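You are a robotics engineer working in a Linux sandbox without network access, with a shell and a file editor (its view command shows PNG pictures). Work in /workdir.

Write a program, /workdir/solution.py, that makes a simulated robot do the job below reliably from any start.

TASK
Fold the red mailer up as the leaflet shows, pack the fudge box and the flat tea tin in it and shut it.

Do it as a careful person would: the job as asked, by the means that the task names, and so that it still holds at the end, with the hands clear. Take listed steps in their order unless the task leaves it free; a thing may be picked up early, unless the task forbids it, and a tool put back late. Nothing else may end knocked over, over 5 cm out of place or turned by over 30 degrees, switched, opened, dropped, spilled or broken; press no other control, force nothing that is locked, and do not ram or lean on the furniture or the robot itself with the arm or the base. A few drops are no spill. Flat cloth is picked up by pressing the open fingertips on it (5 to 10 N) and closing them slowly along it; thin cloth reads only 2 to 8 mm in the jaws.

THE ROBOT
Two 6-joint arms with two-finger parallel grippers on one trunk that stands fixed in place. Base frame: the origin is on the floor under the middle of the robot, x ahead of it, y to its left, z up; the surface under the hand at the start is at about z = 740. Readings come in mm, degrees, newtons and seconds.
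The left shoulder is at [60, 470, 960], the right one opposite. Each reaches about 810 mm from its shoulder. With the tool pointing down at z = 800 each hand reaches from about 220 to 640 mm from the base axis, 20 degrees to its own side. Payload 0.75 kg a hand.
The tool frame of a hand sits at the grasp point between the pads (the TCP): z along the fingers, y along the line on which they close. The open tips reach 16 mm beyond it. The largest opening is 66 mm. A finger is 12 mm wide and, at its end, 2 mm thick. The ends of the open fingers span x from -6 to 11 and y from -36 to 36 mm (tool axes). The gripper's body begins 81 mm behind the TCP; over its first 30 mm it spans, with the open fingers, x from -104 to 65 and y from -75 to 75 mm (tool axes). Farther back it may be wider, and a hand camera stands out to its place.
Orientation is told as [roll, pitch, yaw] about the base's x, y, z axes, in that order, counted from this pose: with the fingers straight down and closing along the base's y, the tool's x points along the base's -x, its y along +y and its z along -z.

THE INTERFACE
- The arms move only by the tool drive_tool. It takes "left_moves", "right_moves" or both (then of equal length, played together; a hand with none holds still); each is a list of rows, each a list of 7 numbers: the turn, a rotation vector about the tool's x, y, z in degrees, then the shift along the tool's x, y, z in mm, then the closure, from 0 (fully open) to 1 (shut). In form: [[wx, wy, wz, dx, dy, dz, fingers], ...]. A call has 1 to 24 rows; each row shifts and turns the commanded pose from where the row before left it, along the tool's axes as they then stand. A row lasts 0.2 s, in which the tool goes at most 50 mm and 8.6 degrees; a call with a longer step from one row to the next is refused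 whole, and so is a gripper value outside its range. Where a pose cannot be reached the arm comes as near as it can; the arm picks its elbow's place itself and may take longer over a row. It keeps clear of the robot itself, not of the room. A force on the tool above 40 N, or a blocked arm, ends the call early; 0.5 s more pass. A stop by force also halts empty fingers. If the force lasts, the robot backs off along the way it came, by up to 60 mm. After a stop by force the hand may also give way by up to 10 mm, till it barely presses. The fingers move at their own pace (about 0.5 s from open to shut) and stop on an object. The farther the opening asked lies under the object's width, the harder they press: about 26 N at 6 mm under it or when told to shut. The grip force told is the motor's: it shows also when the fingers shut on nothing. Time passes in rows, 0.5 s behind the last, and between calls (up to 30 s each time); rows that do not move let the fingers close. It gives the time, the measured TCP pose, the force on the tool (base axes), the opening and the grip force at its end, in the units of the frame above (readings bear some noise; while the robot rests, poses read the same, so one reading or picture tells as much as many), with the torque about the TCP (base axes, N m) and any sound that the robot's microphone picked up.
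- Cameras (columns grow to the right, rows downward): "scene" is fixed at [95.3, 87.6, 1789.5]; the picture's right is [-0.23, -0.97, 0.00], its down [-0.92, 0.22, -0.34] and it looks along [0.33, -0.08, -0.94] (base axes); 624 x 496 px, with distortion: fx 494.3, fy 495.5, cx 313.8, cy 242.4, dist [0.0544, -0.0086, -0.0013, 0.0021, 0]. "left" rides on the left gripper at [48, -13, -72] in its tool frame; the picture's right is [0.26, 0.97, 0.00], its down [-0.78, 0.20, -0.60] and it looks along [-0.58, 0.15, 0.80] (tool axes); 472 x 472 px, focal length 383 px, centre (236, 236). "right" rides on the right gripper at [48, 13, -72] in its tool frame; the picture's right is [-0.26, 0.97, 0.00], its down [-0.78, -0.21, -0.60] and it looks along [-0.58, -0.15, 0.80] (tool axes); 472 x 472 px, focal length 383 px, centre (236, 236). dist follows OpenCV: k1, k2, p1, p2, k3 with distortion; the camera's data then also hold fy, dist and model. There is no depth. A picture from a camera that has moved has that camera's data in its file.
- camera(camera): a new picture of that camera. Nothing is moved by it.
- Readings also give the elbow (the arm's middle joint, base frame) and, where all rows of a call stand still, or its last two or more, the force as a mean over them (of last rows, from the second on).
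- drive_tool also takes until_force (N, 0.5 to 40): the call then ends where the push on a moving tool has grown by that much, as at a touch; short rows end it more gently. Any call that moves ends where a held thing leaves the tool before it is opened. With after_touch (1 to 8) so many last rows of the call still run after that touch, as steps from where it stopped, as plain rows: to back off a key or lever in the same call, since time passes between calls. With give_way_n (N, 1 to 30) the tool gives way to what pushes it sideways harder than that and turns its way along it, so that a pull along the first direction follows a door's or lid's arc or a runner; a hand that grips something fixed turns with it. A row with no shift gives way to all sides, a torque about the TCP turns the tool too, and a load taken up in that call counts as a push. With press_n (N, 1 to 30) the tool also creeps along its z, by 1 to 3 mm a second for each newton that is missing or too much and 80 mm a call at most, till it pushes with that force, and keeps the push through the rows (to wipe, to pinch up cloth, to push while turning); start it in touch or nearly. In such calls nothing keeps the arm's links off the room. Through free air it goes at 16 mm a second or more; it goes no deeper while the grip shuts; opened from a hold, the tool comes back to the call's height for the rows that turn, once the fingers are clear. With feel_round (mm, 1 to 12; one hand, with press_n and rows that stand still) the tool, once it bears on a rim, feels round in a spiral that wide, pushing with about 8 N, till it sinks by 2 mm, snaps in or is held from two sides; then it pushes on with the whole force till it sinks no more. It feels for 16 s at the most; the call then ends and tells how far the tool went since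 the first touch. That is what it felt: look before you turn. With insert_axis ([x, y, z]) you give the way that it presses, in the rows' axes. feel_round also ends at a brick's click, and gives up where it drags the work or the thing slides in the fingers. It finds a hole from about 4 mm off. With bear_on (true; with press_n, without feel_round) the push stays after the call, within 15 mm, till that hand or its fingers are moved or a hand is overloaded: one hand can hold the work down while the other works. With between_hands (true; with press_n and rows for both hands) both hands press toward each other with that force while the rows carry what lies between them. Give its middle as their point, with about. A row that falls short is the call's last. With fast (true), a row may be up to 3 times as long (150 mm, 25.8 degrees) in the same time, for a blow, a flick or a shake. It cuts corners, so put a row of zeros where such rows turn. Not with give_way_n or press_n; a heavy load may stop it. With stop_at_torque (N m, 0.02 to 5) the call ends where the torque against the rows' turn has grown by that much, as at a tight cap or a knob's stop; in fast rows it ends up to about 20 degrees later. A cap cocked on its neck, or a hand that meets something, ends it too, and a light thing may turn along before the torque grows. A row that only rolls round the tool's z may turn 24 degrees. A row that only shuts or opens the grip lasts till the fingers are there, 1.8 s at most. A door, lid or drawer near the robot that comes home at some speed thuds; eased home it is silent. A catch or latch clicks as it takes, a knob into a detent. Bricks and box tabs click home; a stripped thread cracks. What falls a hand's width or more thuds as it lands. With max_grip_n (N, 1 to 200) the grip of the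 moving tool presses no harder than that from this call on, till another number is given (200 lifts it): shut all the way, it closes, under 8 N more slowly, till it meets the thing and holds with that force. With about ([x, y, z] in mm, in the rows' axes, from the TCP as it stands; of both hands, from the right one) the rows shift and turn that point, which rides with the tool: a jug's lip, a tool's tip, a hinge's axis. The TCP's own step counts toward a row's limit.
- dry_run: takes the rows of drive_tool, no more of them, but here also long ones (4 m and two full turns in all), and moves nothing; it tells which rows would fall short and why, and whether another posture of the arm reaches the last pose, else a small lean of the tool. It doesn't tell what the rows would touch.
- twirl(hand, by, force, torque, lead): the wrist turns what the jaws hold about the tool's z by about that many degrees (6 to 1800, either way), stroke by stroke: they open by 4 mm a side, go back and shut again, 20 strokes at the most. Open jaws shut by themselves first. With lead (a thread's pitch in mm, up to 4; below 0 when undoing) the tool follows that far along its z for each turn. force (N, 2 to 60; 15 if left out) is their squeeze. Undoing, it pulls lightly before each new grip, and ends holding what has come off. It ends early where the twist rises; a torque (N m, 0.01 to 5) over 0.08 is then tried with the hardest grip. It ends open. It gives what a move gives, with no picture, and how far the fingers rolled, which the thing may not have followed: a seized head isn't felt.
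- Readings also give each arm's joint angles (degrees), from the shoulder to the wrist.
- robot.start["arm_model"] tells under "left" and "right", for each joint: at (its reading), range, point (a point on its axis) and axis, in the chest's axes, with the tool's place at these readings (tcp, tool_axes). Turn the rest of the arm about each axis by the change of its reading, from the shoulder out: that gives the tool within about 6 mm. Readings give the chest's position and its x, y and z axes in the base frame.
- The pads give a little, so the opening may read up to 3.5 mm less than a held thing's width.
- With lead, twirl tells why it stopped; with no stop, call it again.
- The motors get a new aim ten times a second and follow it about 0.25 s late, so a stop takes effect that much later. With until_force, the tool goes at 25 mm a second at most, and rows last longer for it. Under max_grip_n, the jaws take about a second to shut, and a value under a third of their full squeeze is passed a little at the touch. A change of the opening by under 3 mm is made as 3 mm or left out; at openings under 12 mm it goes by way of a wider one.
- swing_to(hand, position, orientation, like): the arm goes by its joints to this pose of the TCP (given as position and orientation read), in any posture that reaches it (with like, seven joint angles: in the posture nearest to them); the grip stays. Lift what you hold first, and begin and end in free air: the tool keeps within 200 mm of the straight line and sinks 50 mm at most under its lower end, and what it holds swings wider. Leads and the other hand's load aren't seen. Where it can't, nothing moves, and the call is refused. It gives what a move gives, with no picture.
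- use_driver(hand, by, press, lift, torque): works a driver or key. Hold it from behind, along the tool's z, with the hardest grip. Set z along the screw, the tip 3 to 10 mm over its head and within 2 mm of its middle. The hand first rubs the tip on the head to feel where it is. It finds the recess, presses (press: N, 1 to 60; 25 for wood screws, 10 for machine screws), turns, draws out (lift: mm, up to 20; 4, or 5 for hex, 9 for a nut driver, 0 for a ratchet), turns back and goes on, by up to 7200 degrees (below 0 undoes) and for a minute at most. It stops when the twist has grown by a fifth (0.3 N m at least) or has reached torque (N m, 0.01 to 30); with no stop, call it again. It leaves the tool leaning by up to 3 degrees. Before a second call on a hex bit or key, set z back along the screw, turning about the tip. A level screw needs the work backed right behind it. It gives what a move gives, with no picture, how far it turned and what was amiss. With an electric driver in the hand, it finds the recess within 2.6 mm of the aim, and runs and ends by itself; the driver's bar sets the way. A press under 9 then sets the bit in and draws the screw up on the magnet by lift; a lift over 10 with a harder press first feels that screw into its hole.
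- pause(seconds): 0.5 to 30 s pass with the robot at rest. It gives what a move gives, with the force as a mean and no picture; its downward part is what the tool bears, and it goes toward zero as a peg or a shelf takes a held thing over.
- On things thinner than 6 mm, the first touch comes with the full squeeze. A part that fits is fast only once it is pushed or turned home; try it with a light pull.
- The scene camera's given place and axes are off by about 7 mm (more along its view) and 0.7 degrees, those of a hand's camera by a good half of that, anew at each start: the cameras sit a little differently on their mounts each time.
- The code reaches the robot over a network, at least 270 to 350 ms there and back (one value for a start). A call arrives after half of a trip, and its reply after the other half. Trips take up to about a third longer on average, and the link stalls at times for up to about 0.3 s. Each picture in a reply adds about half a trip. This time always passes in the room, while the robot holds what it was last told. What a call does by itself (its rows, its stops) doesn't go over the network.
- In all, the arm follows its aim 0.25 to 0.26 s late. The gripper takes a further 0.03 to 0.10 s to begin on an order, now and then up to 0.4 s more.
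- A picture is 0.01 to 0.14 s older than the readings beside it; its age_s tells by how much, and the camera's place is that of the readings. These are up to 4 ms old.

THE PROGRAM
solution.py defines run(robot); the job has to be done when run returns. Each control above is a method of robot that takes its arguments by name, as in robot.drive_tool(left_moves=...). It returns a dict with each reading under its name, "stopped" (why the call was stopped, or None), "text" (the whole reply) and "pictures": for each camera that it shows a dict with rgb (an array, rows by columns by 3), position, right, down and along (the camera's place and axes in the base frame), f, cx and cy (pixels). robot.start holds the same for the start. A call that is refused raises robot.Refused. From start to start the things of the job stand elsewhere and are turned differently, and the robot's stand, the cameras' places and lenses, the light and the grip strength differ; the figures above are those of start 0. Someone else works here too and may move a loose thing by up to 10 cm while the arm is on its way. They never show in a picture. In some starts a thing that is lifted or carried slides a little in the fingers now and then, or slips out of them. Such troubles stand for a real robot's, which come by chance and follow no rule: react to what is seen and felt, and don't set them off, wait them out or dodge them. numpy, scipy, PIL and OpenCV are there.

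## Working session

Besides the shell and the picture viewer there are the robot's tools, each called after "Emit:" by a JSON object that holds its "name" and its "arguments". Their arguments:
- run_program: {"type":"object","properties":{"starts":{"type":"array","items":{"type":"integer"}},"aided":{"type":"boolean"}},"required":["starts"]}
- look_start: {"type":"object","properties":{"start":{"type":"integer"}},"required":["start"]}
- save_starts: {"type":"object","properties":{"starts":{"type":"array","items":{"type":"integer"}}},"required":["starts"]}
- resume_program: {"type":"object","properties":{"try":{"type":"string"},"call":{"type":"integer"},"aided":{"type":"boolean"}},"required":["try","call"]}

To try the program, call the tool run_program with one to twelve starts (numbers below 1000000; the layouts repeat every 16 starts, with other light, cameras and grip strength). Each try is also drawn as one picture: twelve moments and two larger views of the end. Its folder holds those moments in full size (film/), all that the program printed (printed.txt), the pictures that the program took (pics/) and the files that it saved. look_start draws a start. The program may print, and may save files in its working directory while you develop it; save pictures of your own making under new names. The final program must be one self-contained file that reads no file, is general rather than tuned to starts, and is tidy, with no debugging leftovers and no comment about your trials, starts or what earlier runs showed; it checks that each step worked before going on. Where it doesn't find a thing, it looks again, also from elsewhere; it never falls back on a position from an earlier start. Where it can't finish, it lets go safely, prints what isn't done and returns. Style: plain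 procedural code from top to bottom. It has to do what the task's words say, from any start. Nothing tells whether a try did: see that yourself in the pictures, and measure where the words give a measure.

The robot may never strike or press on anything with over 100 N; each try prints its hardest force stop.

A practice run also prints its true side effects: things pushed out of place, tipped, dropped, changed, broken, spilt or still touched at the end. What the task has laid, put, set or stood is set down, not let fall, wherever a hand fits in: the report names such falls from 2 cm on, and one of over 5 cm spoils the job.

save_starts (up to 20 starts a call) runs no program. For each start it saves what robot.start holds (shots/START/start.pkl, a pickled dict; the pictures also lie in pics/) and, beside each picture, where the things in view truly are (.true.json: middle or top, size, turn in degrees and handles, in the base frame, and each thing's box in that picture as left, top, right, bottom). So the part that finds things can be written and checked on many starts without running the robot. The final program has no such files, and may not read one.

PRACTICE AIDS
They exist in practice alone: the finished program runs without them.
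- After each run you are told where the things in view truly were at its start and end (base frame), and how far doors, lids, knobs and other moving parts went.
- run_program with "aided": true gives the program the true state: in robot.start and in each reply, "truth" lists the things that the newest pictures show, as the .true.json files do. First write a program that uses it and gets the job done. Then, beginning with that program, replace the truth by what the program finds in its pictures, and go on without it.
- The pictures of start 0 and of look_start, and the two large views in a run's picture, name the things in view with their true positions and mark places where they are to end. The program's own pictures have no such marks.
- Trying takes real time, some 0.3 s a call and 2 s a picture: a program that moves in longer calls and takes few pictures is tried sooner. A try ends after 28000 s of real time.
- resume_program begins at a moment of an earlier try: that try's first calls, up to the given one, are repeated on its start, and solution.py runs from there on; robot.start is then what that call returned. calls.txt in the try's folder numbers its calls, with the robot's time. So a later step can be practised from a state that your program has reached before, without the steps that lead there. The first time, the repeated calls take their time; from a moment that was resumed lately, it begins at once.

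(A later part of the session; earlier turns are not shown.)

```bash
cd /workdir; cat src/10_core.py src/20_blank.py
```

```text
import re
from collections import defaultdict

import cv2
import numpy as np
from scipy.ndimage import gaussian_filter, map_coordinates
from scipy.optimize import minimize
from scipy.spatial.transform import Rotation

# Lengths are in mm, angles in degrees, forces in N.

SIDE = {"left": 1, "right": -1}
OTHER = {"left": "right", "right": "left"}
TABLE = 740.0
UP = np.array([0.0, 0.0, 1.0])
STATE = {"clicks": 0, "folds": defaultdict(float), "locked": set()}


class Failed(Exception):
    """A step did not work."""


# ---------------------------------------------------------------- geometry

def unit(v):
    v = np.array(v, float)
    return v / np.linalg.norm(v)


def turn(vector):
    return Rotation.from_rotvec(vector, degrees=True).as_matrix()


def turn_of(matrix):
    return Rotation.from_matrix(matrix).as_rotvec(degrees=True)


def rot_x(a):
    c, s = np.cos(np.radians(a)), np.sin(np.radians(a))
    return np.array([[1, 0, 0], [0, c, -s], [0, s, c]])


def rot_y(a):
    c, s = np.cos(np.radians(a)), np.sin(np.radians(a))
    return np.array([[c, 0, s], [0, 1, 0], [-s, 0, c]])


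def rot_z(a):
    c, s = np.cos(np.radians(a)), np.sin(np.radians(a))
    return np.array([[c, -s, 0], [s, c, 0], [0, 0, 1]])


def cos(a):
    return np.cos(np.radians(a))


def sin(a):
    return np.sin(np.radians(a))


def heading(v):
    return np.degrees(np.arctan2(v[1], v[0]))


def wrap(a, period=360):
    return (a + period / 2) % period - period / 2


def frame(z, x):
    """Tool axes with the fingers along z and the tool's x as near as can be to x."""
    z, x = unit(z), np.array(x, float)
    x = unit(x - z * (x @ z))
    return np.column_stack([x, np.cross(z, x), z])


def fit(misfit, start, spread, scales, rounds=4, guess=None):
    """Least squares that heeds outliers less and less; `spread` is how far each unknown may be from `start`."""
    start, spread = np.array(start, float), np.array(spread, float)
    x, nudges = ((start if guess is None else guess) - start) / spread, np.minimum(0.02, 0.05 / spread)
    for scale in np.repeat(scales, rounds):
        r = misfit(start + x * spread)
        slopes = np.array([(misfit(start + (x + nudge) * spread) - r) / nudge.sum() for nudge in np.diag(nudges)]).T
        weighted = slopes.T / (1 + (r / scale) ** 2) / (2 * scale) ** 2
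        x = x - np.linalg.solve(weighted @ slopes + np.eye(len(x)), weighted @ r + x)
    return start + x * spread


# ---------------------------------------------------------------- the arms

FLANGE = np.array([[0.0, 0, 1], [0, 1, 0], [-1, 0, 0]])
TOOL_DOWN = np.diag([-1.0, 1, -1])
LIMITS = np.array([[-175, 175], [-104, 70], [2, 178], [-175, 175], [-105, 126], [-175, 175.0]])
FRICTION = np.array([0.16, 1.15, 0.45, 0.14, 0.17, 0.22])  # degrees that a moving joint trails its aim
STIFFNESS = np.array([2.5, 3.2, 3.2, 1.4, 2.2, 0.4])  # N m per degree
PARKED = np.array([-10.0, -10, 80, 0, 100, 0])
ALOFT = np.array([22.0, -4, 106])
WATCHING = np.r_[ALOFT, 14, 72, -82]
TIP = np.array([3.0, 0, 16])


def shoulder(hand):
    return np.array([60.0, 470 * SIDE[hand], 960])


def chain(hand, q):
    """TCP, tool axes, and a point on and the axis of each joint."""
    s, base = SIDE[hand], shoulder(hand)
    a0 = rot_z(-s * q[0])
    a1 = a0 @ rot_y(q[1])
    a2 = a1 @ rot_y(q[2] - 90)
    a3 = a2 @ rot_x(-s * q[3])
    a4 = a3 @ rot_y(q[4])
    a5 = a4 @ rot_x(-s * q[5])
    elbow = base + a1 @ [60, 0, 300]
    wrist = elbow + 300 * a2[:, 0]
    points = np.array([base, base, elbow, wrist, wrist, wrist])
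    axes = np.array([-s * UP, a0[:, 1], a1[:, 1], -s * a2[:, 0], a3[:, 1], -s * a4[:, 0]])
    return wrist + 199.7 * a5[:, 0], a5 @ FLANGE, points, axes


def forward(hand, q):
    return chain(hand, q)[:2]


def inverse(hand, p, axes, near=(0, 0, 0, 0, 60, 0)):
    """Joint angles for a TCP pose, or None where it is out of reach."""
    s, flange = SIDE[hand], axes @ FLANGE.T
    w = p - 199.7 * flange[:, 0] - shoulder(hand)
    span, upper, crook = np.linalg.norm(w), np.hypot(60, 300), np.arctan2(60, 300)
    if not 100 < span < upper + 299.5:
        return None
    at_shoulder = np.arccos((upper ** 2 + span ** 2 - 300 ** 2) / (2 * upper * span))
    at_elbow = np.arccos((upper ** 2 + 300 ** 2 - span ** 2) / (2 * upper * 300))
    lift = np.degrees(np.arctan2(np.hypot(w[0], w[1]), w[2]) - at_shoulder - crook)
    bend = np.degrees(np.pi - at_elbow + crook)
    m = (rot_z(heading(w)) @ rot_y(lift + bend - 90)).T @ flange
    found = [np.array([-s * heading(w), lift, bend, -s * heading((-k * m[2, 0], k * m[1, 0])),
                       k * np.degrees(np.arccos(np.clip(m[0, 0], -1, 1))), -s * heading((k * m[0, 2], k * m[0, 1]))])
             for k in (1, -1)]
    return min(found, key=lambda q: np.abs(q - near)[3:].sum())


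def within_limits(q, margin=2):
    return q is not None and np.all(q > LIMITS[:, 0] + margin) and np.all(q < LIMITS[:, 1] - margin)


def joint_torques(hand, q, point, force):
    _, _, points, axes = chain(hand, q)
    return (np.cross((point - points) / 1000, force) * axes).sum(1)


def sag(hand, q):
    """How far the joints settle beyond their aim under the arm's weight."""
    p, axes, points, _ = chain(hand, q)
    masses = ((0.8, 0.4 * points[0] + 0.6 * points[2]), (0.7, (points[2] + points[3]) / 2), (0.9, p - 125 * axes[:, 2]))
    out = rot_z(-SIDE[hand] * q[0])[:, 0]
    torque = sum(0.00981 * mass * (centre - points[0]) @ out for mass, centre in masses)
    return np.array([0, 1.4 + 0.22 * (torque - 7.3), 0.1, 0, 0, 0])


def read_pose(hand):
    reply = STATE["reply"]
    axes = Rotation.from_euler("xyz", reply[hand + "_orientation"], degrees=True).as_matrix() @ TOOL_DOWN
    return np.array(reply[hand + "_position"], float), axes


def read_joints(hand):
    told = np.delete(np.array(STATE["reply"][hand + "_joint angles"], float), 2)
    q = inverse(hand, *read_pose(hand), told)
    return told if q is None or np.abs(q - told).max() > 1 else (q + told) / 2


def true_joints(hand):
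    return read_joints(hand) + STATE[hand]["offset"]


def true_pose(hand):
    """Where the TCP is, going by the readings and the calibration."""
    q, (p, axes) = read_joints(hand), read_pose(hand)
    p0, axes0 = forward(hand, q)
    p1, axes1 = forward(hand, q + STATE[hand]["offset"])
    return p + p1 - p0, axes1


def true_point(hand, point=TIP):
    p, axes = true_pose(hand)
    return p + axes @ point


def wanted_pose(hand):
    return forward(hand, STATE[hand]["want"])


def opening(hand):
    return STATE["reply"][hand + "_grip_width"]


def lag(hand):
    """How far the fingertips are from where they are wanted."""
    p, axes = wanted_pose(hand)
    return true_point(hand) - p - axes @ TIP


def force_on(hand):
    reply = STATE["reply"]
    return np.array(reply.get(hand + "_mean force", reply[hand + "_wrist_force"]), float)


def start_from_here(hand):
    """After a stop the robot holds both arms where they are."""
    arm = STATE[hand]
    arm.update(want=true_joints(hand), way=np.zeros(6), push=np.zeros(3))
    arm["aim"] = aim_for(hand)


def aim_for(hand):
    """The pose to command so that the soft joints come to the wanted angles and give the wanted push."""
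    arm = STATE[hand]
    q = arm["want"]
    p, axes = forward(hand, q)
    load = joint_torques(hand, q, p + axes @ TIP, arm["push"]) / STIFFNESS
    aim = q - arm["offset"] - sag(hand, q) + FRICTION * arm["way"] + load
    return forward(hand, np.clip(aim, LIMITS[:, 0] + 1, LIMITS[:, 1] - 1))


def send(robot, aims, **options):
    """Plays lists of (position, axes, closure), one list for each hand; returns how many rows were left by a stop."""
    count = len(next(iter(aims.values())))
    for first in range(0, count, 24):
        moves = {}
        for hand, poses in aims.items():
            p, axes = STATE[hand]["aim"]
            moves[hand + "_moves"] = []
            for p1, axes1, closure in poses[first:first + 24]:
                row = [*turn_of(axes.T @ axes1), *axes.T @ (p1 - p), closure]
                moves[hand + "_moves"].append([float(v) for v in row])
                p, axes = p1, axes1
            STATE[hand]["aim"] = p, axes
        STATE["reply"] = robot.drive_tool(**moves, **options)
        STATE["clicks"] += "click" in str(STATE["reply"].get("heard"))
        if STATE["reply"]["stopped"]:
            for hand in SIDE:
                start_from_here(hand)
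            row = re.search(r"row (\d+)", STATE["reply"]["stopped"])
            return max(count - first - (int(row.group(1)) if row else 1) + 1, 1)
    return 0


def limit_grip(robot, hand, force=200):
    send(robot, {hand: [(*STATE[hand]["aim"], 1 - STATE[hand]["gap"] / 66)]}, max_grip_n=force)


def aim_rows(paths, rest):
    """The poses to command for joint paths, and for each the step of the paths that it belongs to."""
    aims, steps = {hand: [] for hand in paths}, []

    def add_row(step):
        new = {hand: aim_for(hand) for hand in paths}
        old = {hand: aims[hand][-1][:2] if aims[hand] else STATE[hand]["aim"] for hand in paths}
        turns = {hand: turn_of(old[hand][1].T @ new[hand][1]) for hand in paths}
        parts = int(max(max(np.linalg.norm(new[h][0] - old[h][0]) / 48, np.linalg.norm(turns[h]) / 8.4) for h in paths)) + 1
        steps.extend([step] * parts)
        for hand in paths:
            for k in np.arange(1, parts + 1) / parts:
                aims[hand].append((old[hand][0] + k * (new[hand][0] - old[hand][0]), old[hand][1] @ turn(k * turns[hand]),
                                   float(np.clip(1 - STATE[hand]["gap"] / 66, 0, 1))))

    for i in range(max(len(path) for path in paths.values()) + rest):
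        now = {hand: path[min(i, len(path) - 1)] for hand, path in paths.items()}
        reverses = False
        for hand, (q, _, _) in now.items():
            arm = STATE[hand]
            way = np.clip(arm["way"] + (q - arm["want"]) / 0.06, -1, 1)
            reverses |= np.any((np.abs(way - arm["way"]) * FRICTION > 0.8) & (np.abs(q - arm["want"]) > 0.15))
            arm["way"] = way
        if reverses:
            add_row(i)
        for hand, (q, gap, push) in now.items():
            STATE[hand].update(want=q, gap=gap, push=push)
        add_row(i)
    return aims, steps


def follow(robot, paths, rest=1, carrying=False):
    """Plays lists of (true joint angles, opening, push), one list for each hand.

    Card that slides between the fingers counts to the robot as lost: that ends the move only while `carrying`."""
    for _ in range(6):
        holding = {hand: [(STATE[hand]["want"], STATE[hand]["gap"], STATE[hand]["push"])] for hand in SIDE
                   if hand not in paths and STATE[hand]["push"].any()}
        aims, steps = aim_rows(paths, rest)
        left = send(robot, aims)
        if not left:
            return
        if carrying or "held thing" not in STATE["reply"]["stopped"]:
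            break
        paths = {hand: path[min(max(steps[-left] - 1, 0), len(path) - 1):] for hand, path in paths.items()}
        paths.update(holding)
        for hand, path in paths.items():
            STATE[hand]["gap"] = path[0][1]
    raise Failed(f"a move was stopped ({STATE['reply']['stopped']})")


def station(point, axes, at=TIP, gap=None, push=(0, 0, 0)):
    """A pose on the way: the tool's point `at` lies on `point`; the opening and push are those on arrival."""
    return dict(point=np.array(point, float), axes=axes, at=np.array(at, float), gap=gap, push=np.array(push, float))


def plan(routes, step=6.0, swing=6.0):
    """Joint paths through lists of stations; the hands pass their n-th stations together."""
    paths = {hand: [] for hand in routes}
    now = {hand: (STATE[hand]["want"], STATE[hand]["gap"], STATE[hand]["push"]) for hand in routes}
    for i in range(max(len(route) for route in routes.values())):
        legs, rows = {}, 1
        for hand, route in routes.items():
            goal = route[min(i, len(route) - 1)]
            p, axes = forward(hand, now[hand][0])
            start, vector = p + axes @ goal["at"], turn_of(axes.T @ goal["axes"])
            gap = now[hand][1] if goal["gap"] is None else goal["gap"]
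            legs[hand] = goal, start, axes, vector, gap
            rows = max(rows, np.linalg.norm(goal["point"] - start) / step, np.linalg.norm(vector) / swing,
                       abs(gap - now[hand][1]) / (4 * step), np.linalg.norm(goal["push"] - now[hand][2]) / 5)
        rows = int(np.ceil(rows - 0.01))
        for hand, (goal, start, axes, vector, gap) in legs.items():
            q, gap0, push0 = now[hand]
            for k in np.arange(1, rows + 1) / rows:
                turned = axes @ turn(k * vector)
                point = start + k * (goal["point"] - start)
                q = inverse(hand, point - turned @ goal["at"], turned, q)
                if not within_limits(q, -3):
                    raise Failed(f"the {hand} arm cannot reach {np.round(point)}")
                paths[hand].append((q, gap0 + k * (gap - gap0), push0 + k * (goal["push"] - push0)))
            now[hand] = paths[hand][-1]
    return paths


def move(robot, routes, step=6.0, swing=6.0, rest=1, carrying=False):
    follow(robot, plan(routes, step, swing), rest, carrying)


def squeeze(robot, hand, gap):
    """Opens or shuts the jaws where they are, and gives the opening that they come to."""
    follow(robot, {hand: [(STATE[hand]["want"], gap, STATE[hand]["push"])]}, rest=3)
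    return opening(hand)


def dwell(robot, seconds):
    """A crease that is held bent for a while springs back less."""
    STATE["reply"] = robot.pause(seconds=seconds)


def joint_line(hand, q0, q1, step=40.0):
    count = 1
    while True:
        line = [q0 + (q1 - q0) * k / count for k in range(count + 1)]
        poses = [forward(hand, q) for q in line]
        if all(np.linalg.norm(a[0] - b[0]) < step and np.linalg.norm(turn_of(a[1].T @ b[1])) < 7.5
               for a, b in zip(poses, poses[1:])):
            return line[1:]
        count += max(1, count // 4)


def swing_joints(robot, goals, gap=None, step=40.0, rest=2):
    """Takes hands through free air, by their joints, through lists of joint angles."""
    paths = {}
    for hand, postures in goals.items():
        line = [STATE[hand]["want"]]
        for q in postures:
            line += joint_line(hand, line[-1], q, step)
        line.insert(-1, 0.3 * line[-2] + 0.7 * line[-1])
        paths[hand] = [(q, STATE[hand]["gap"] if gap is None else gap, np.zeros(3)) for q in line[1:]]
    follow(robot, paths, rest)


def swing_to(robot, hand, q):
    """Lets the robot itself bring a free hand to a posture; its aim is known afterwards."""
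    before = dict(STATE[hand])
    STATE[hand].update(want=q, way=np.zeros(6), push=np.zeros(3))
    p, axes = aim_for(hand)
    angles = Rotation.from_matrix(axes @ TOOL_DOWN).as_euler("xyz", degrees=True)
    try:
        STATE["reply"] = robot.swing_to(hand=hand, position=p.tolist(), orientation=angles.tolist(),
                                        like=np.insert(q, 2, 0).tolist())
    except robot.Refused as refusal:
        STATE[hand] = before
        raise Failed(f"a swing was refused ({refusal})")
    STATE[hand]["aim"] = p, axes
    if STATE["reply"]["stopped"]:
        for hand in SIDE:
            start_from_here(hand)


def take_arms(robot):
    """Parks both arms, out of the scene camera's way, at a known aim."""
    STATE["reply"] = robot.start
    for hand in SIDE:
        p, axes = read_pose(hand)
        picture = robot.start["pictures"][hand]
        STATE[hand] = dict(offset=np.zeros(6), gap=66.0, lens=axes.T @ (picture["position"] - p),
                           view=axes.T @ camera_axes(picture))
    for hand in SIDE:
        swing_to(robot, hand, PARKED)


# ---------------------------------------------------------------- pictures

def camera_axes(picture):
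    u, _, v = np.linalg.svd(np.column_stack([picture["right"], picture["down"], picture["along"]]))
    return u @ v


def look(robot, name):
    """A new picture, with the camera's place and axes as calibrated."""
    picture = dict(robot.camera(camera=name)["pictures"][name], name=name)
    if name == "scene":
        picture["place"], picture["axes"] = STATE.get("scene", (picture["position"], camera_axes(picture)))
    else:
        p, axes = true_pose(name)
        picture.update(place=p + axes @ STATE[name]["lens"], axes=axes @ STATE[name]["view"], joints=read_joints(name))
    return picture


def search(robot, what, find):
    """Looks for a thing with each camera in turn, with the arms out of the way and then from farther in."""
    for posture in (PARKED, PARKED, WATCHING):
        for hand in SIDE:
            if np.abs(STATE[hand]["want"] - posture).max() > 15:
                travel_to(robot, hand, posture, 66.0)
        for camera in ("scene", *SIDE):
            found = find(look(robot, camera))
            if found is not None:
                return found
    raise Failed(f"the {what} is not to be seen")


def project(picture, points):
    d = (np.asarray(points, float) - picture["place"]) @ picture["axes"]
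    depth = np.maximum(d[..., 2], 1.0)
    x, y = d[..., 0] / depth, d[..., 1] / depth
    if "dist" in picture:
        k1, k2, p1, p2, k3 = picture["dist"]
        r = x * x + y * y
        gain = 1 + r * (k1 + r * (k2 + r * k3))
        x, y = x * gain + 2 * p1 * x * y + p2 * (r + 2 * x * x), y * gain + p1 * (r + 2 * y * y) + 2 * p2 * x * y
    return np.stack([picture["cx"] + picture["f"] * x, picture["cy"] + picture.get("fy", picture["f"]) * y], -1)


def sight_lines(picture, pixels):
    """Directions to pixels, in the camera's own axes."""
    if not len(pixels):
        return np.zeros((0, 3))
    matrix = np.array([[picture["f"], 0, picture["cx"]], [0, picture.get("fy", picture["f"]), picture["cy"]], [0, 0, 1]])
    xy = cv2.undistortPoints(np.array(pixels, float).reshape(-1, 1, 2), matrix, np.array(picture.get("dist", np.zeros(5))))
    return np.c_[xy[:, 0], np.ones(len(xy))]


def on_level(place, axes, lines, height):
    """Where lines of sight meet a level plane, and how far away that is."""
    w = lines @ axes.T
    reach = (height - place[2]) / np.minimum(w[:, 2], -0.05)
    return place + reach[:, None] * w, reach


def sample(image, pixels):
    return map_coordinates(image, [pixels[..., 1], pixels[..., 0]], order=1, mode="nearest")


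def redness(rgb):
    """How red each pixel is, whatever the light, and how bright."""
    a = gaussian_filter(rgb.astype(np.float32), (0.7, 0.7, 0))
    return (a[..., 0] - a[..., 1]) / (a.sum(-1) + 30), a.mean(-1)


def mask_edge(mask, shortest, step):
    """Pixels on the border of a mask, with their outward normals."""
    contours, _ = cv2.findContours(mask, cv2.RETR_LIST, cv2.CHAIN_APPROX_NONE)
    points = np.vstack([c[:, 0] for c in contours if len(c) > shortest] + [np.zeros((0, 2))])[::step]
    points = points[np.all((points > 6) & (points < np.array(mask.shape[::-1]) - 7), axis=1)]
    down, right = np.gradient(gaussian_filter(mask.astype(np.float32), 2))
    normals = -np.c_[sample(right, points), sample(down, points)]
    return points, normals / (np.linalg.norm(normals, axis=1)[:, None] + 1e-9)


def sharpen(image, points, normals):
    """Moves edge pixels to where the image falls most steeply along their normals."""
    t = np.arange(-3, 3.01, 0.25)
    fall = np.maximum(-np.diff(sample(image, points[:, None] + t[:, None] * normals[:, None]), axis=1), 0) ** 2
    return points + normals * ((fall * (t[1:] - 0.125)).sum(1) / (fall.sum(1) + 1e-9))[:, None]


def red_edge(picture, step=3):
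    """Lines of sight to where red card borders on the table."""
    rgb = picture["rgb"]
    red, bright = redness(rgb)
    mask = cv2.morphologyEx((red > 0.2).astype(np.uint8), cv2.MORPH_OPEN, np.ones((3, 3)))
    points, normals = mask_edge(mask, 25, step)
    outside = points + (4 if picture["name"] == "scene" else 8) * normals
    good = (sample(bright, outside) > 0.75 * sample(bright, points - 4 * normals)) & (sample(red, outside) < 0.17)
    excess = gaussian_filter(rgb[..., 0].astype(np.float32) - rgb[..., 1], 0.7)
    return sight_lines(picture, sharpen(excess, points[good], normals[good]))


# ---------------------------------------------------------------- the flat blank
# The mailer's own frame has its origin under the middle of the base, x along
# the base's long side and y towards the lid.

CARD = 3.0
HALF_OUTLINE = np.array(
    [(10 * sin(a), -109.8 + 10 * cos(a)) for a in range(0, 91, 18)]
    + [(85, -109.8), (85, -107.5), (108, -105.9), (131.8, -91.8), (131.8, -56), (129, -54.5), (86, -54.5), (86, -53),
       (146.5, -53), (146.5, -48.5), (153, -48.5), (208.7, -45.6), (208.7, 45.6), (153, 48.5), (146.5, 48.5),
       (146.5, 53), (86, 53), (86, 54.5), (129, 54.5), (131.8, 56), (131.8, 91.8), (108, 105.9), (85, 107.5),
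       (85, 109.8), (77.3, 109.8), (77.3, 112), (90, 115.3), (100.8, 122.3), (112.6, 134.4), (125.6, 153.8),
       (125.6, 185.3), (77.3, 202.3), (77.3, 209), (72.2, 209)]
    + [(51.2 + 21 * cos(a), 240 + 21 * sin(a)) for a in range(0, 91, 18)])
OUTLINE = np.vstack([HALF_OUTLINE, HALF_OUTLINE[::-1] * [-1, 1]])


def distance_map():
    """Signed distance from the blank's outline, in quarter millimetre cells."""
    inside = np.zeros((480 * 4, 560 * 4), np.uint8)
    slots = [np.array([(79, -11), (83.8, -11), (83.8, 11), (79, 11)]) * [s, 1] for s in (1, -1)]
    for polygon, value in ((OUTLINE, 1), (slots[0], 0), (slots[1], 0)):
        cv2.fillPoly(inside, [np.round((polygon + [280, 170]) * 64).astype(np.int32)], value, shift=4)
    return (cv2.distanceTransform(1 - inside, cv2.DIST_L2, 0) - cv2.distanceTransform(inside, cv2.DIST_L2, 0)) / 4


OUTLINE_DISTANCE = distance_map()


def to_room(points, box=None):
    x, y, yaw = STATE["box"] if box is None else box
    return np.asarray(points, float) @ rot_z(yaw).T + [x, y, TABLE]


def to_box(points, box=None):
    x, y, yaw = STATE["box"] if box is None else box
    return (np.asarray(points, float) - [x, y, TABLE]) @ rot_z(yaw)


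def outline_misfit(box, place, axes, lines):
    """How far edge points lie off the flat blank's outline, in about pixels."""
    points, reach = on_level(place, axes, lines, TABLE + CARD)
    return sample(OUTLINE_DISTANCE, (to_box(points, box)[:, :2] + [280, 170]) * 4) * 380 / reach


def table_view(picture, height, cell):
    """The picture laid onto a level plane, with the places of its cells; rows run along y, columns along x."""
    x, y = np.meshgrid(np.arange(-150, 950, cell), np.arange(-700, 700, cell))
    pixels = project(picture, np.stack([x, y, np.full(x.shape, height)], -1)).astype(np.float32)
    return cv2.remap(np.ascontiguousarray(picture["rgb"]), pixels[..., 0], pixels[..., 1], cv2.INTER_LINEAR), x, y


def find_blank(picture):
    """Place and turn of the flat blank in a picture, or None."""
    view, x, y = table_view(picture, TABLE + CARD, 4.0)
    red, _ = redness(view)
    wood = (view[..., 0].astype(float) > 1.25 * view[..., 2] + 8) & (red < 0.17)
    evidence = ((red > 0.2) * 1.0 - wood).astype(np.float32)
    best = (0.0, None)
    for yaw in range(-180, 180, 4):
        shape = np.zeros((141, 141), np.float32)
        cv2.fillPoly(shape, [np.round((OUTLINE @ rot_z(yaw)[:2, :2].T / 4 + 70) * 16).astype(np.int32)], 1, shift=4)
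        _, score, _, (column, row) = cv2.minMaxLoc(cv2.matchTemplate(evidence, shape, cv2.TM_CCORR))
        if score / shape.sum() > best[0]:
            best = score / shape.sum(), np.array([x[0, column + 70], y[row + 70, 0], yaw], float)
    if best[0] < 0.45:
        return None
    lines = red_edge(picture, 1)
    return fit(lambda box: outline_misfit(box, picture["place"], picture["axes"], lines), best[1], [20, 20, 10], [2, 0.4])


# ---------------------------------------------------------------- calibration

HAND_CORNERS = np.array([[3, 36, 16], [3, -36, 16], [0, 75, -81], [0, -75, -81], [0, 59, -50], [0, -59, -50],
                         [-104, 25, -85], [-104, -25, -85], [65, 0, -85]])


def own_fingers(pictures):
    """Pixels on the border of the hand's own open fingers, which stay put in all of its pictures, and their area."""
    image = gaussian_filter(np.percentile([p["rgb"][..., 0] for p in pictures], 80, axis=0).astype(np.float32), 0.7)
    mask = cv2.morphologyEx((image < 0.55 * np.median(image[60:300, 150:320])).astype(np.uint8), cv2.MORPH_OPEN,
                            np.ones((3, 3)))
    points, normals = mask_edge(mask, 300, 3)
    near_tips = points[:, 1] < 330
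    return sharpen(-image, points[near_tips], normals[near_tips]), cv2.dilate(mask, np.ones((5, 5))) > 0


def finger_misfit(picture, lens, view, pixels):
    misfit = np.full(len(pixels), 1e3)
    for s in (1, -1):
        corners = np.array([[26, 55.5 * s, -44], [8.1, 34.1 * s, 16], [8.1, 33.1 * s, 16], [-2.1, 33.1 * s, 16],
                            [-20, 38 * s, -44]])
        seen = project(dict(picture, place=lens, axes=view), corners)
        for a, b in zip(seen, seen[1:]):
            off = pixels - a - np.clip((pixels - a) @ (b - a) / ((b - a) @ (b - a)), 0, 1)[:, None] * (b - a)
            signed = np.linalg.norm(off, axis=1) * np.sign(s * (off @ [(b - a)[1], -(b - a)[0]]))
            misfit = np.where(np.abs(signed) < np.abs(misfit), signed, misfit)
    return misfit


def in_free_air(hand, line, floor):
    """Whether a hand stays above `floor`, off the robot's platform and short of the leaflet along a joint path."""
    for q in line:
        p, axes = forward(hand, q)
        corners = p + HAND_CORNERS @ axes.T
        if corners[:, 2].min() < floor or corners[:, 0].max() > 570 or np.any((corners[:, 0] < 215) & (corners[:, 2] < 870)):
            return False
    return True


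def calibration_postures(hand, count):
    """Postures, as unlike each other as can be, from which a hand's camera sees much of the blank."""
    dice, postures = np.random.default_rng(0), []
    for _ in range(4000):
        target = to_room([dice.uniform(-90, 90), dice.uniform(-30, 130), 0])
        out, lean = unit((target - shoulder(hand)) * [1, 1, 0]), dice.uniform(0, 55)
        axes = frame(rot_z(dice.uniform(-70, 70)) @ out * sin(lean) - cos(lean) * UP, rot_z(dice.uniform(-100, 100)) @ -out)
        gaze = axes @ STATE[hand]["view"] @ unit([0, -0.2, 1])
        q = inverse(hand, target - gaze * dice.uniform(250, 380) - axes @ STATE[hand]["lens"], axes)
        if gaze[2] < -0.78 and within_limits(q, 8) and q[4] > 15 and abs(q[3]) < 80 and q[2] > 40 and in_free_air(hand, [q], 820):
            postures.append(q)
    chosen, scale = postures[:1], np.array([10, 12, 15, 25, 15, 60])
    while len(chosen) < count:
        chosen.append(max(postures, key=lambda q: min(np.linalg.norm((q - c) / scale) for c in chosen)))
    order = [STATE[hand]["want"]]
    while chosen:
        chosen.sort(key=lambda q: -np.abs(q - order[-1]).max())
        q = chosen.pop()
        if in_free_air(hand, joint_line(hand, order[-1], q), 790):
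            order.append(q)
    return order[1:]


def fit_calibration(scene, views, box):
    """Joint offsets, camera mounts and the blank's place that make all pictures agree; and the misfit left."""
    edges = {hand: [red_edge(p, 8) for p in views[hand]] for hand in SIDE}
    fingers = {hand: own_fingers(views[hand]) for hand in SIDE}
    scene_lines = red_edge(scene, 2)
    scene_lines = scene_lines[np.abs(outline_misfit(box, scene["place"], scene["axes"], scene_lines)) < 3]
    spread = np.r_[np.tile([0.7, 0.4, 0.4, 3, 2, 3, 6, 6, 6, 0.4, 0.4, 0.4], 2), 7, 7, 12, 0.8, 0.8, 0.8, 50, 50, 10]

    def unpack(x):
        arms = {hand: dict(offset=v[:6], lens=STATE[hand]["lens"] + v[6:9], view=turn(v[9:]) @ STATE[hand]["view"],
                           fingers=fingers[hand][1]) for hand, v in zip(SIDE, x[:24].reshape(2, 12))}
        return arms, (scene["place"] + x[24:27], turn(x[27:30]) @ scene["axes"]), box + x[30:]

    def misfits(x):
        arms, camera, blank = unpack(x)
        parts = [2 * outline_misfit(blank, *camera, scene_lines)]
        for hand, arm in arms.items():
            parts.append(finger_misfit(views[hand][0], arm["lens"], arm["view"], fingers[hand][0]))
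            for picture, lines in zip(views[hand], edges[hand]):
                p, axes = forward(hand, picture["joints"] + arm["offset"])
                parts.append(outline_misfit(blank, p + axes @ arm["lens"], axes @ arm["view"], lines))
        return parts

    x = fit(lambda x: np.concatenate(misfits(x)), np.zeros(len(spread)), spread, [15, 6, 2, 0.7], 6)
    return unpack(x), [np.median(np.abs(part)) for part in misfits(x) if len(part) > 15]


def calibrate(robot):
    """Uses the flat blank as a target to find where the joints and cameras truly are."""
    for _ in range(4):
        STATE["box"] = search(robot, "flat mailer", find_blank)
        scene, views = look(robot, "scene"), {hand: [] for hand in SIDE}
        for hand in SIDE:
            for q in calibration_postures(hand, 7):
                swing_joints(robot, {hand: [q]}, gap=66.0)
                views[hand].append(look(robot, hand))
            swing_joints(robot, {hand: [PARKED]})
        box = search(robot, "flat mailer", find_blank)
        say_plain("blank", STATE["box"], box)
        if np.abs(wrap(STATE["box"] - box)).max() < 1.5:
            (arms, camera, box), misfit = fit_calibration(scene, views, box)
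            say_plain("misfit", np.round(misfit, 2))
            if np.percentile(misfit, 80) < 1.3:
                STATE.update(scene=camera, box=box)
                for hand in SIDE:
                    STATE[hand].update(arms[hand], want=STATE[hand]["want"] + arms[hand]["offset"])
                return
    raise Failed("the hands' pictures of the flat mailer do not agree with each other")
```

```bash
cd /workdir; cat src/30_model.py src/35_survey.py src/40_acts.py
```

```text
# ---------------------------------------------------------------- the mailer's panels

END = {"left": -1, "right": 1}  # the end of the base, along its x, that each hand works on


def mirrored(half):
    return half + [(-x, y) for x, y in half[::-1]]


def panel_table():
    """For each panel: the panel that it hangs on, the way out from that, the crease's place and the outline."""
    ear = [(85, 54.5), (129, 54.5), (131.8, 56), (131.8, 91.8), (108, 105.9), (85, 107.5)]
    wing = [(77.3, 112), (90, 115.3), (100.8, 122.3), (112.6, 134.4), (125.6, 153.8), (125.6, 185.3), (77.3, 202.3)]
    tuck = [(72.2, 209)] + [(51.2 + 21 * cos(a), 240 + 21 * sin(a)) for a in (0, 30, 60, 90)]
    table = {"base": (None, (0, 0), 0, mirrored([(88, -51.5), (88, 51.5)])),
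             "front": ("base", (0, -1), 51.5, mirrored([(85, -51.5), (85, -109.8)])),
             "back": ("base", (0, 1), 51.5, mirrored([(85, 51.5), (85, 110)])),
             "lid": ("back", (0, 1), 110, mirrored([(77.3, 110), (77.3, 209)])),
             "tuck": ("lid", (0, 1), 209, mirrored(tuck))}
    for side, s in END.items():
        for name, parent, outline in (
                ("front ear", "front", [(x, -y) for x, y in ear]), ("back ear", "back", ear), ("wing", "lid", wing),
                ("outer", "base", [(88, -53), (146.5, -53), (146.5, 53), (88, 53)]),
                ("top", side + " outer", [(146.5, -48.5), (153, -48.5), (153, 48.5), (146.5, 48.5)]),
                ("inner", side + " top", [(153, -48.5), (208.7, -45.6), (208.7, 45.6), (153, 48.5)])):
            table[f"{side} {name}"] = parent, (s, 0), outline[0][0], [(s * x, y) for x, y in outline]
    return {name: (parent, np.array([*out, 0.0]), crease, np.array([(x, y, CARD / 2) for x, y in outline]))
            for name, (parent, out, crease, outline) in table.items()}


PANELS = panel_table()


def panel_poses(folds):
    """Axes and origin that take each panel from the flat blank to where the folds put it."""
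    poses = {"base": (np.eye(3), np.zeros(3))}
    for name, (parent, out, crease, _) in list(PANELS.items())[1:]:
        angle, pivot = folds.get(name, 0.0), out * crease + UP * CARD / 2
        bend = rot_x(out[1] * angle) if out[1] else rot_y(-out[0] * angle)
        axes, origin = poses[parent]
        poses[name] = axes @ bend, origin + axes @ (pivot - bend @ pivot)
    return poses


def slab(name):
    """A panel as a solid: its bounding planes (normal and place), which of them are red, and points along its edges."""
    _, out, _, outline = PANELS[name]
    creases = [-out] + [way for parent, way, _, _ in PANELS.values() if parent == name]
    planes, red, edges = [[0, 0, 1, CARD], [0, 0, -1, 0]], [True, True], []
    for a, b in zip(outline, np.roll(outline, 1, 0)):
        normal = unit(np.cross(b - a, UP))
        normal *= np.sign(normal @ (a - outline.mean(0)))
        planes.append([*normal, normal @ a])
        red.append(any(normal @ way > 0.999 for way in creases))
        count = int(np.linalg.norm(b - a) / 7) + 1
        edges += [[a + k * (b - a) + face * CARD * UP, unit(b - a)]
                  for k in (np.arange(count) + 0.5) / count for face in (-0.5, 0.5)]
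    return np.array(planes), np.array(red), np.array(edges)


SLABS = {name: slab(name) for name in PANELS}
FOLDS = list(PANELS)[1:]


def room_poses(box, folds):
    return {name: (rot_z(box[2]) @ axes, to_room(origin, box)) for name, (axes, origin) in panel_poses(folds).items()}


def trace(place, rays, poses, behind=None):
    """For rays from a camera: how near the first panel is that they meet (0 for none), and whether it is red there."""
    near, red = (np.zeros(len(rays)), np.zeros(len(rays), bool)) if behind is None else map(np.copy, behind)
    for name, (axes, origin) in poses.items():
        planes, painted, _ = SLABS[name]
        normals = planes[:, :3] @ axes.T
        gaps = planes[:, 3] + normals @ (origin - place)
        nearness = (normals / gaps[:, None]).astype(np.float32) @ rays.T.astype(np.float32)
        entry = nearness[gaps < 0].min(0)
        hit = np.flatnonzero((entry > near) & (entry > nearness[gaps > 0].max(0)))
        near[hit], red[hit] = entry[hit], painted[gaps < 0][nearness[:, hit][gaps < 0].argmin(0)]
    return near, red


def rays_through(picture, pixels):
    return sight_lines(picture, pixels) @ picture["axes"].T


def weigh_colours(picture):
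    """Adds to a picture its redness, where it is dark grey like the arms, and how much each pixel speaks for card."""
    rgb = gaussian_filter(picture["rgb"].astype(np.float32), (0.7, 0.7, 0))
    red, bright = redness(picture["rgb"])
    grey = rgb[..., 0] < 1.25 * rgb[..., 2] + 8
    arm = (bright < np.where(grey, 0.6, 0.3) * np.median(bright[~grey])) & (red < 0.2)
    if picture["name"] in SIDE:
        arm |= STATE[picture["name"]]["fingers"]
    picture.update(red=red, arm=arm.astype(np.float32), card=np.clip((red - 0.2) / 0.06, -1, 1) * ~grey * ~arm)


def search_place(scene, box, folds, reach=160, turns=range(-40, 41, 4)):
    """The place and turn, near the given ones, where the mailer covers the most red and the least wood."""
    cells = np.stack(np.meshgrid(*[np.arange(-300 - reach, 301 + reach, 4.0)] * 2), -1)
    points = np.dstack([cells + box[:2], np.full(cells.shape[:2], TABLE + CARD)])
    view = sample(scene["card"], project(scene, points)).astype(np.float32)
    rays = points[reach // 4:-reach // 4, reach // 4:-reach // 4].reshape(-1, 3) - scene["place"]
    found = []
    for change in turns:
        shape = trace(scene["place"], rays, room_poses(box + change * UP, folds))[1].reshape(151, 151)
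        _, score, _, corner = cv2.minMaxLoc(cv2.matchTemplate(view, shape.astype(np.float32), cv2.TM_CCORR))
        found.append((score, *(4 * np.array(corner) - reach), change))
    return box + max(found)[1:]


def hangs_on(name, others):
    return name is not None and (name in others or hangs_on(PANELS[name][0], others))


def search_fold(pictures, box, folds, name):
    """The folds with one panel, or a whole side wall, at the angle that fits the pictures best."""
    options = [{name: a} for a in range(-30, {"lid": 91, "tuck": 121}.get(name, 151), 3)]
    if name.endswith("outer"):
        options = [{name: a, name.replace("outer", "top"): b, name.replace("outer", "inner"): b}
                   for a in range(0, 91, 10) for b in range(0, 91, 6)]
    moving = [other for other in FOLDS if hangs_on(other, [name])]
    poses = room_poses(box, folds)
    options = [{}] + options
    tried = [{other: pose for other, pose in room_poses(box, {**folds, **option}).items() if other in moving} for option in options]
    corners = np.array([np.vstack([PANELS[other][3] @ axes.T + origin for other, (axes, origin) in t.items()]) for t in tried])
    scores = np.where(corners[..., 2].min(1) < TABLE - 6, -np.inf, 0.0)
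    for picture in pictures:
        step, seen = 1 if picture["name"] == "scene" else 2, project(picture, corners).reshape(-1, 2)
        low, high = np.clip([seen.min(0), seen.max(0)], 0, np.array(picture["card"].shape[::-1]) - 1).astype(int)
        pixels = np.mgrid[low[0]:high[0] + 1:step, low[1]:high[1] + 1:step].reshape(2, -1).T
        rays, card = rays_through(picture, pixels), picture["card"][pixels[:, 1], pixels[:, 0]]
        rest = trace(picture["place"], rays, {other: pose for other, pose in poses.items() if other not in moving})
        for k in np.flatnonzero(np.isfinite(scores)):
            scores[k] += card[trace(picture["place"], rays, tried[k], rest)[1]].sum()
    scores += [25 * (not option) + 10 * (not any(option.values())) for option in options]
    return {**folds, **options[np.argmax(scores)]}


def edge_points(poses):
    return np.vstack([SLABS[name][2] @ axes.T + [origin, np.zeros(3)] for name, (axes, origin) in poses.items()])


def match_edges(picture, poses, reach):
    """Edge points of the model where red should end in a picture, their normals, and where it does end (or nan)."""
    points, ways = edge_points(poses).transpose(1, 0, 2)
    pixels = project(picture, points)
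    along = project(picture, points + ways) - pixels
    normals = along[:, ::-1] * [1, -1] / np.linalg.norm(along, axis=1)[:, None]
    (near, red), (near_too, red_too) = [trace(picture["place"], rays_through(picture, pixels + side * 0.3 * normals), poses)
                                        for side in (-1, 1)]
    depth = (points - picture["place"]) @ picture["axes"][:, 2]
    framed = np.all((pixels > 3) & (pixels < np.array(picture["red"].shape[::-1]) - 4), axis=1)
    chosen = np.flatnonzero((red != red_too) & (np.maximum(near, near_too) * (depth - 6) < 1) & framed
                            & (sample(picture["arm"], pixels) < 0.5))
    pixels, normals = pixels[chosen], normals[chosen] * np.where(red[chosen], 1, -1)[:, None]
    t = np.arange(-reach - 2, reach + 2.1, 0.5)
    lines = pixels[:, None] + t[:, None] * normals[:, None]
    red, arm = np.minimum(sample(picture["red"], lines), 0.36), sample(picture["arm"], lines)
    fall = (red[:, 1:-7] - red[:, 7:-1]) * (red[:, 1:-7] > 0.2) * (np.maximum(arm[:, 8:], arm[:, 4:-4]) < 0.5)
    best = np.argmax(fall * (1 - 0.5 * (t[4:-4] / reach) ** 2), axis=1)
    found = sharpen(picture["red"], lines[np.arange(len(best)), best + 4], normals)
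    return chosen, normals, np.where(fall[np.arange(len(best)), best] > 0.06, (found * normals).sum(1), np.nan)


def fit_mailer(pictures, box, folds, rounds, leeway):
    """Brings the model's edges onto those in the pictures; a hand's camera may turn a little for it.

    Gives the pictures as turned, the mailer's place, its folds, and the share of the edges that agree."""
    start = np.r_[box, [folds.get(name, 0.0) for name in FOLDS], np.zeros(3 * len(pictures))]
    lying = {name for name, (axes, origin) in panel_poses(folds).items() if (PANELS[name][3] @ axes[2] + origin[2]).max() < 8}
    spread = np.r_[10, 10, 5, [leeway / (8 if name in lying | STATE["locked"] else 1) for name in FOLDS],
                   np.repeat([0.01 if picture["name"] == "scene" else 0.3 for picture in pictures], 3)]

    def unpack(x):
        turns = x[3 + len(FOLDS):].reshape(-1, 3)
        return room_poses(x[:3], dict(zip(FOLDS, x[3:]))), [dict(p, axes=p["axes"] @ turn(v)) for p, v in zip(pictures, turns)]

    def misfit(x):
        poses, views = unpack(x)
        points = edge_points(poses)[:, 0]
        return np.concatenate([(project(view, points[chosen]) * normals).sum(1) - found
                               for view, (chosen, normals, found) in zip(views, matches)])

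    x = start
    for reach in rounds:
        poses, views = unpack(x)
        matches = [match_edges(view, poses, max(2, reach / 2) if view["name"] == "scene" else reach) for view in views]
        x = fit(lambda x: np.nan_to_num(misfit(x)), start, spread, [reach / 5], 2, x)
    say_fit(views=unpack(x)[1], poses=unpack(x)[0], matches=matches, x=x)
    return unpack(x)[1], x[:3], dict(zip(FOLDS, x[3:])), np.mean(np.abs(misfit(x)) < 1.5)


def measure(pictures, box, folds, names):
    """The mailer's place and folds, and how well they agree with the pictures; it looks farther while they agree ill."""
    for picture in pictures:
        weigh_colours(picture)
    best = box, folds, 0.0
    for moved, doubted in ((False, names), (True, names), (True, FOLDS), (True, FOLDS)):
        place, angles = best[:2] if doubted is FOLDS and best[2] > 0.45 else (box, folds)
        if moved:
            place = search_place(pictures[0], box, angles)
        views, place = fit_mailer(pictures, place, angles, [14, 9, 6], 0.1)[:2]
        views, place, angles, agreement = fit_mailer(views, place, angles, [9, 6, 4, 3], 4.0)
        for _ in range(2):
            before = angles
            for name in doubted:
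                if name not in STATE["locked"] and not name.endswith(("top", "inner")):
                    angles = search_fold(views, place, angles, name)
            if angles == before:
                break
            views, place, angles, agreement = fit_mailer(views, place, angles, [9, 6, 4, 3], 4.0)
        best = max(best, (place, angles, agreement), key=lambda found: found[2])
        if best[2] > (0.62 if moved else 0.76):
            break
    return best


def survey(robot, hands, names=()):
    """Measures the mailer in new pictures; the named folds may be far from what is expected."""
    pictures = [look(robot, name) for name in ("scene", *hands)]
    box, folds, agreement = measure(pictures, STATE["box"], STATE["folds"], names)
    if agreement < 0.6:
        raise Failed("the mailer does not look as it should")
    STATE["box"] = box
    STATE["folds"].update(folds)


# ---------------------------------------------------------------- working on the mailer

def along_box(v):
    return rot_z(STATE["box"][2]) @ np.array(v, float)


def tool(fingers, x):
    """Tool axes from directions in the mailer's frame."""
    return frame(along_box(fingers), along_box(x))


def own(hand, v):
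    """A point or direction that is told for the right hand, mirrored for the left."""
    return np.array(v, float) * [END[hand], 1, 1]


def leaning(hand, tilt, toward, roll):
    """Axes of a tool whose top leans to the heading `toward` and whose x has the heading `roll`.

    Headings count from the hand's own end of the mailer (0) to the lid (90)."""
    if hand == "left":
        toward, roll = 180 - toward, 180 - roll
    return rot_z(STATE["box"][2] + toward) @ rot_y(tilt) @ rot_z(roll - toward - 180) @ TOOL_DOWN


def spot(point, axes, at=TIP, gap=None, push=(0, 0, 0)):
    """A station in the mailer's frame."""
    return station(to_room(point), axes, at, gap, along_box(push))


def shifted(goal, by=(0, 0, 0), back=0.0, **changes):
    """A station without its push, moved in the mailer's frame and drawn back along the fingers."""
    return dict(goal, **{"point": goal["point"] + along_box(by) - back * goal["axes"][:, 2], "push": np.zeros(3), **changes})


def here(hand):
    return station(true_point(hand), wanted_pose(hand)[1])


def tip_place(hand, at=TIP):
    return to_box(true_point(hand, at))


def bent(name, angle):
    """The folds with one panel at an angle; an inner wall shares its angle with the narrow wall top."""
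    if name.endswith("inner"):
        top = np.interp(angle, [0, 105], [0, 90])
        return {**STATE["folds"], name: angle - top, name.replace("inner", "top"): top}
    return {**STATE["folds"], name: angle}


def crease(name, folds):
    """A panel's crease at its middle, the way out along the panel, and the way that its inner face looks."""
    _, out, place, _ = PANELS[name]
    axes, origin = panel_poses(folds)[name]
    return origin + axes @ (out * place + UP * CARD / 2), axes @ out, axes @ UP


def go_aloft(robot, hand):
    swing_joints(robot, {hand: [np.r_[ALOFT, STATE[hand]["want"][3:]]]}, rest=0)


def travel_to(robot, hand, q, gap=None):
    """Takes a free hand to a posture; the wrist turns high up at the side."""
    now = STATE[hand]["want"]
    postures = [np.r_[ALOFT, now[3:]], np.r_[ALOFT, q[3:]], q]
    if q[4] * now[4] < 0:
        middle = np.r_[ALOFT, (now[3:] + q[3:]) / 2]
        middle[4] = 25 * np.sign(now[4])
        swing_joints(robot, {hand: [postures.pop(0), middle]}, rest=0)
        swing_to(robot, hand, np.r_[middle[:4], 25 * np.sign(q[4]), middle[5]])
    swing_joints(robot, {hand: postures}, gap=gap)
    if np.linalg.norm(lag(hand)) > 12:
        say("resync", hand)
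        swing_to(robot, hand, q)


def travel(robot, hand, goal, near=(0, 0, 0, 0, 60, 0)):
    """Takes a free hand to a station, in the posture nearest to `near`."""
    q = inverse(hand, goal["point"] - goal["axes"] @ goal["at"], goal["axes"], near)
    if not within_limits(q):
        raise Failed(f"the {hand} arm cannot reach {np.round(goal['point'])}")
    travel_to(robot, hand, q, goal["gap"])


def watch(robot, hands, *names):
    """Brings free hands to where they see the mailer from the side, and measures it; the named folds may be far off."""
    for hand in hands:
        if np.abs(STATE[hand]["want"] - WATCHING).max() > 0.1:
            travel_to(robot, hand, WATCHING, 66.0)
    survey(robot, hands, names)


def lies_at(place, within):
    return np.all(np.abs((STATE["box"] - place) * [1, 1, 0] + wrap(STATE["box"][2] - place[2]) * UP) < within)


def check_hold(robot, holder, *names):
    """Looks whether the mailer is still where the holding hand went for it."""
    before = STATE["box"]
    watch(robot, [OTHER[holder]], *names)
    if not lies_at(before, [14, 14, 8]):
        raise Failed("the mailer has moved")


def check_grip(hand, what):
    if not 1.0 < opening(hand) < 5:
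        raise Failed(f"the {hand} hand has missed the {what}")


def leading_corner(axes, way=-UP):
    """The corner of the shut fingertips that comes first when they move along `way` in the mailer's frame."""
    return TIP + [5, 1.5, 0] * np.clip(5 * along_box(way) @ axes, -1, 1)


def finger_tip(axes, side, gap):
    """The inner edge of the tip of that open finger which lies towards `side`."""
    return TIP + [0, np.sign(axes[:, 1] @ along_box(side)) * gap / 2, 0]


def hold_down(robot, hand, place, lean, push=(0, 0, -14), above=(0, 0, 90)):
    axes = leaning(hand, *lean)
    goal = spot(own(hand, place), axes, leading_corner(axes), gap=0.0)
    travel(robot, hand, shifted(goal, own(hand, above)))
    move(robot, {hand: [shifted(goal, 12 * UP)]}, step=15, rest=0)
    move(robot, {hand: [goal, dict(goal, push=along_box(own(hand, push)))]}, step=4)


def lift_off(robot, hands, by=70.0):
    goals = {hand: here(hand) for hand in hands}
    move(robot, {hand: [goal] for hand, goal in goals.items()}, rest=0)
    move(robot, {hand: [shifted(goal, k * UP) for k in (8, by)] for hand, goal in goals.items()}, step=15)


def prise_up(robot, hand, name, length, beside, x, force):
    """Butts an upright fingertip against the edge of a flat panel and lets friction take the panel up."""
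    pivot, out, _ = crease(name, bent(name, 0))
    axes = tool(-UP - 0.14 * out, x)
    at = finger_tip(axes, out, 44)
    edge = (pivot + beside + out * length) * [1, 1, 0]
    travel(robot, hand, spot(edge + 6 * out + 70 * UP, axes, at, 44.0))
    move(robot, {hand: [spot(edge + 6 * out + 8 * UP, axes, at)]}, step=15, rest=0)
    move(robot, {hand: [spot(edge + 5 * out, axes, at, push=-7 * UP)]}, step=3)
    say("table", hand, at)
    move(robot, {hand: [spot(edge, axes, at, push=-force * out - 3 * UP)]}, step=2)
    say("edge", hand, at)
    beside = beside + out * np.clip((tip_place(hand, at) - edge) @ out, -4, 1)
    route = []
    for angle in np.linspace(0, 95, 12)[1:]:
        pivot, way, face = crease(name, bent(name, angle))
        route.append(spot(pivot + beside + way * length - face, axes, at, push=-force * cos(angle) * out - 5 * sin(angle) * UP))
    move(robot, {hand: route}, step=7, rest=0)
    say("top", hand, at)
    move(robot, {hand: [spot(pivot + beside + way * (length + 16), axes, at)]}, step=6)


def let_go(robot, hand, gap=30.0):
    p, axes = wanted_pose(hand)
    goal = station(p + axes @ TIP, axes)
    move(robot, {hand: [goal, dict(goal, gap=gap)]}, step=3, rest=2)
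    move(robot, {hand: [shifted(goal, 30 * UP, 50)]}, step=10, rest=0)
```

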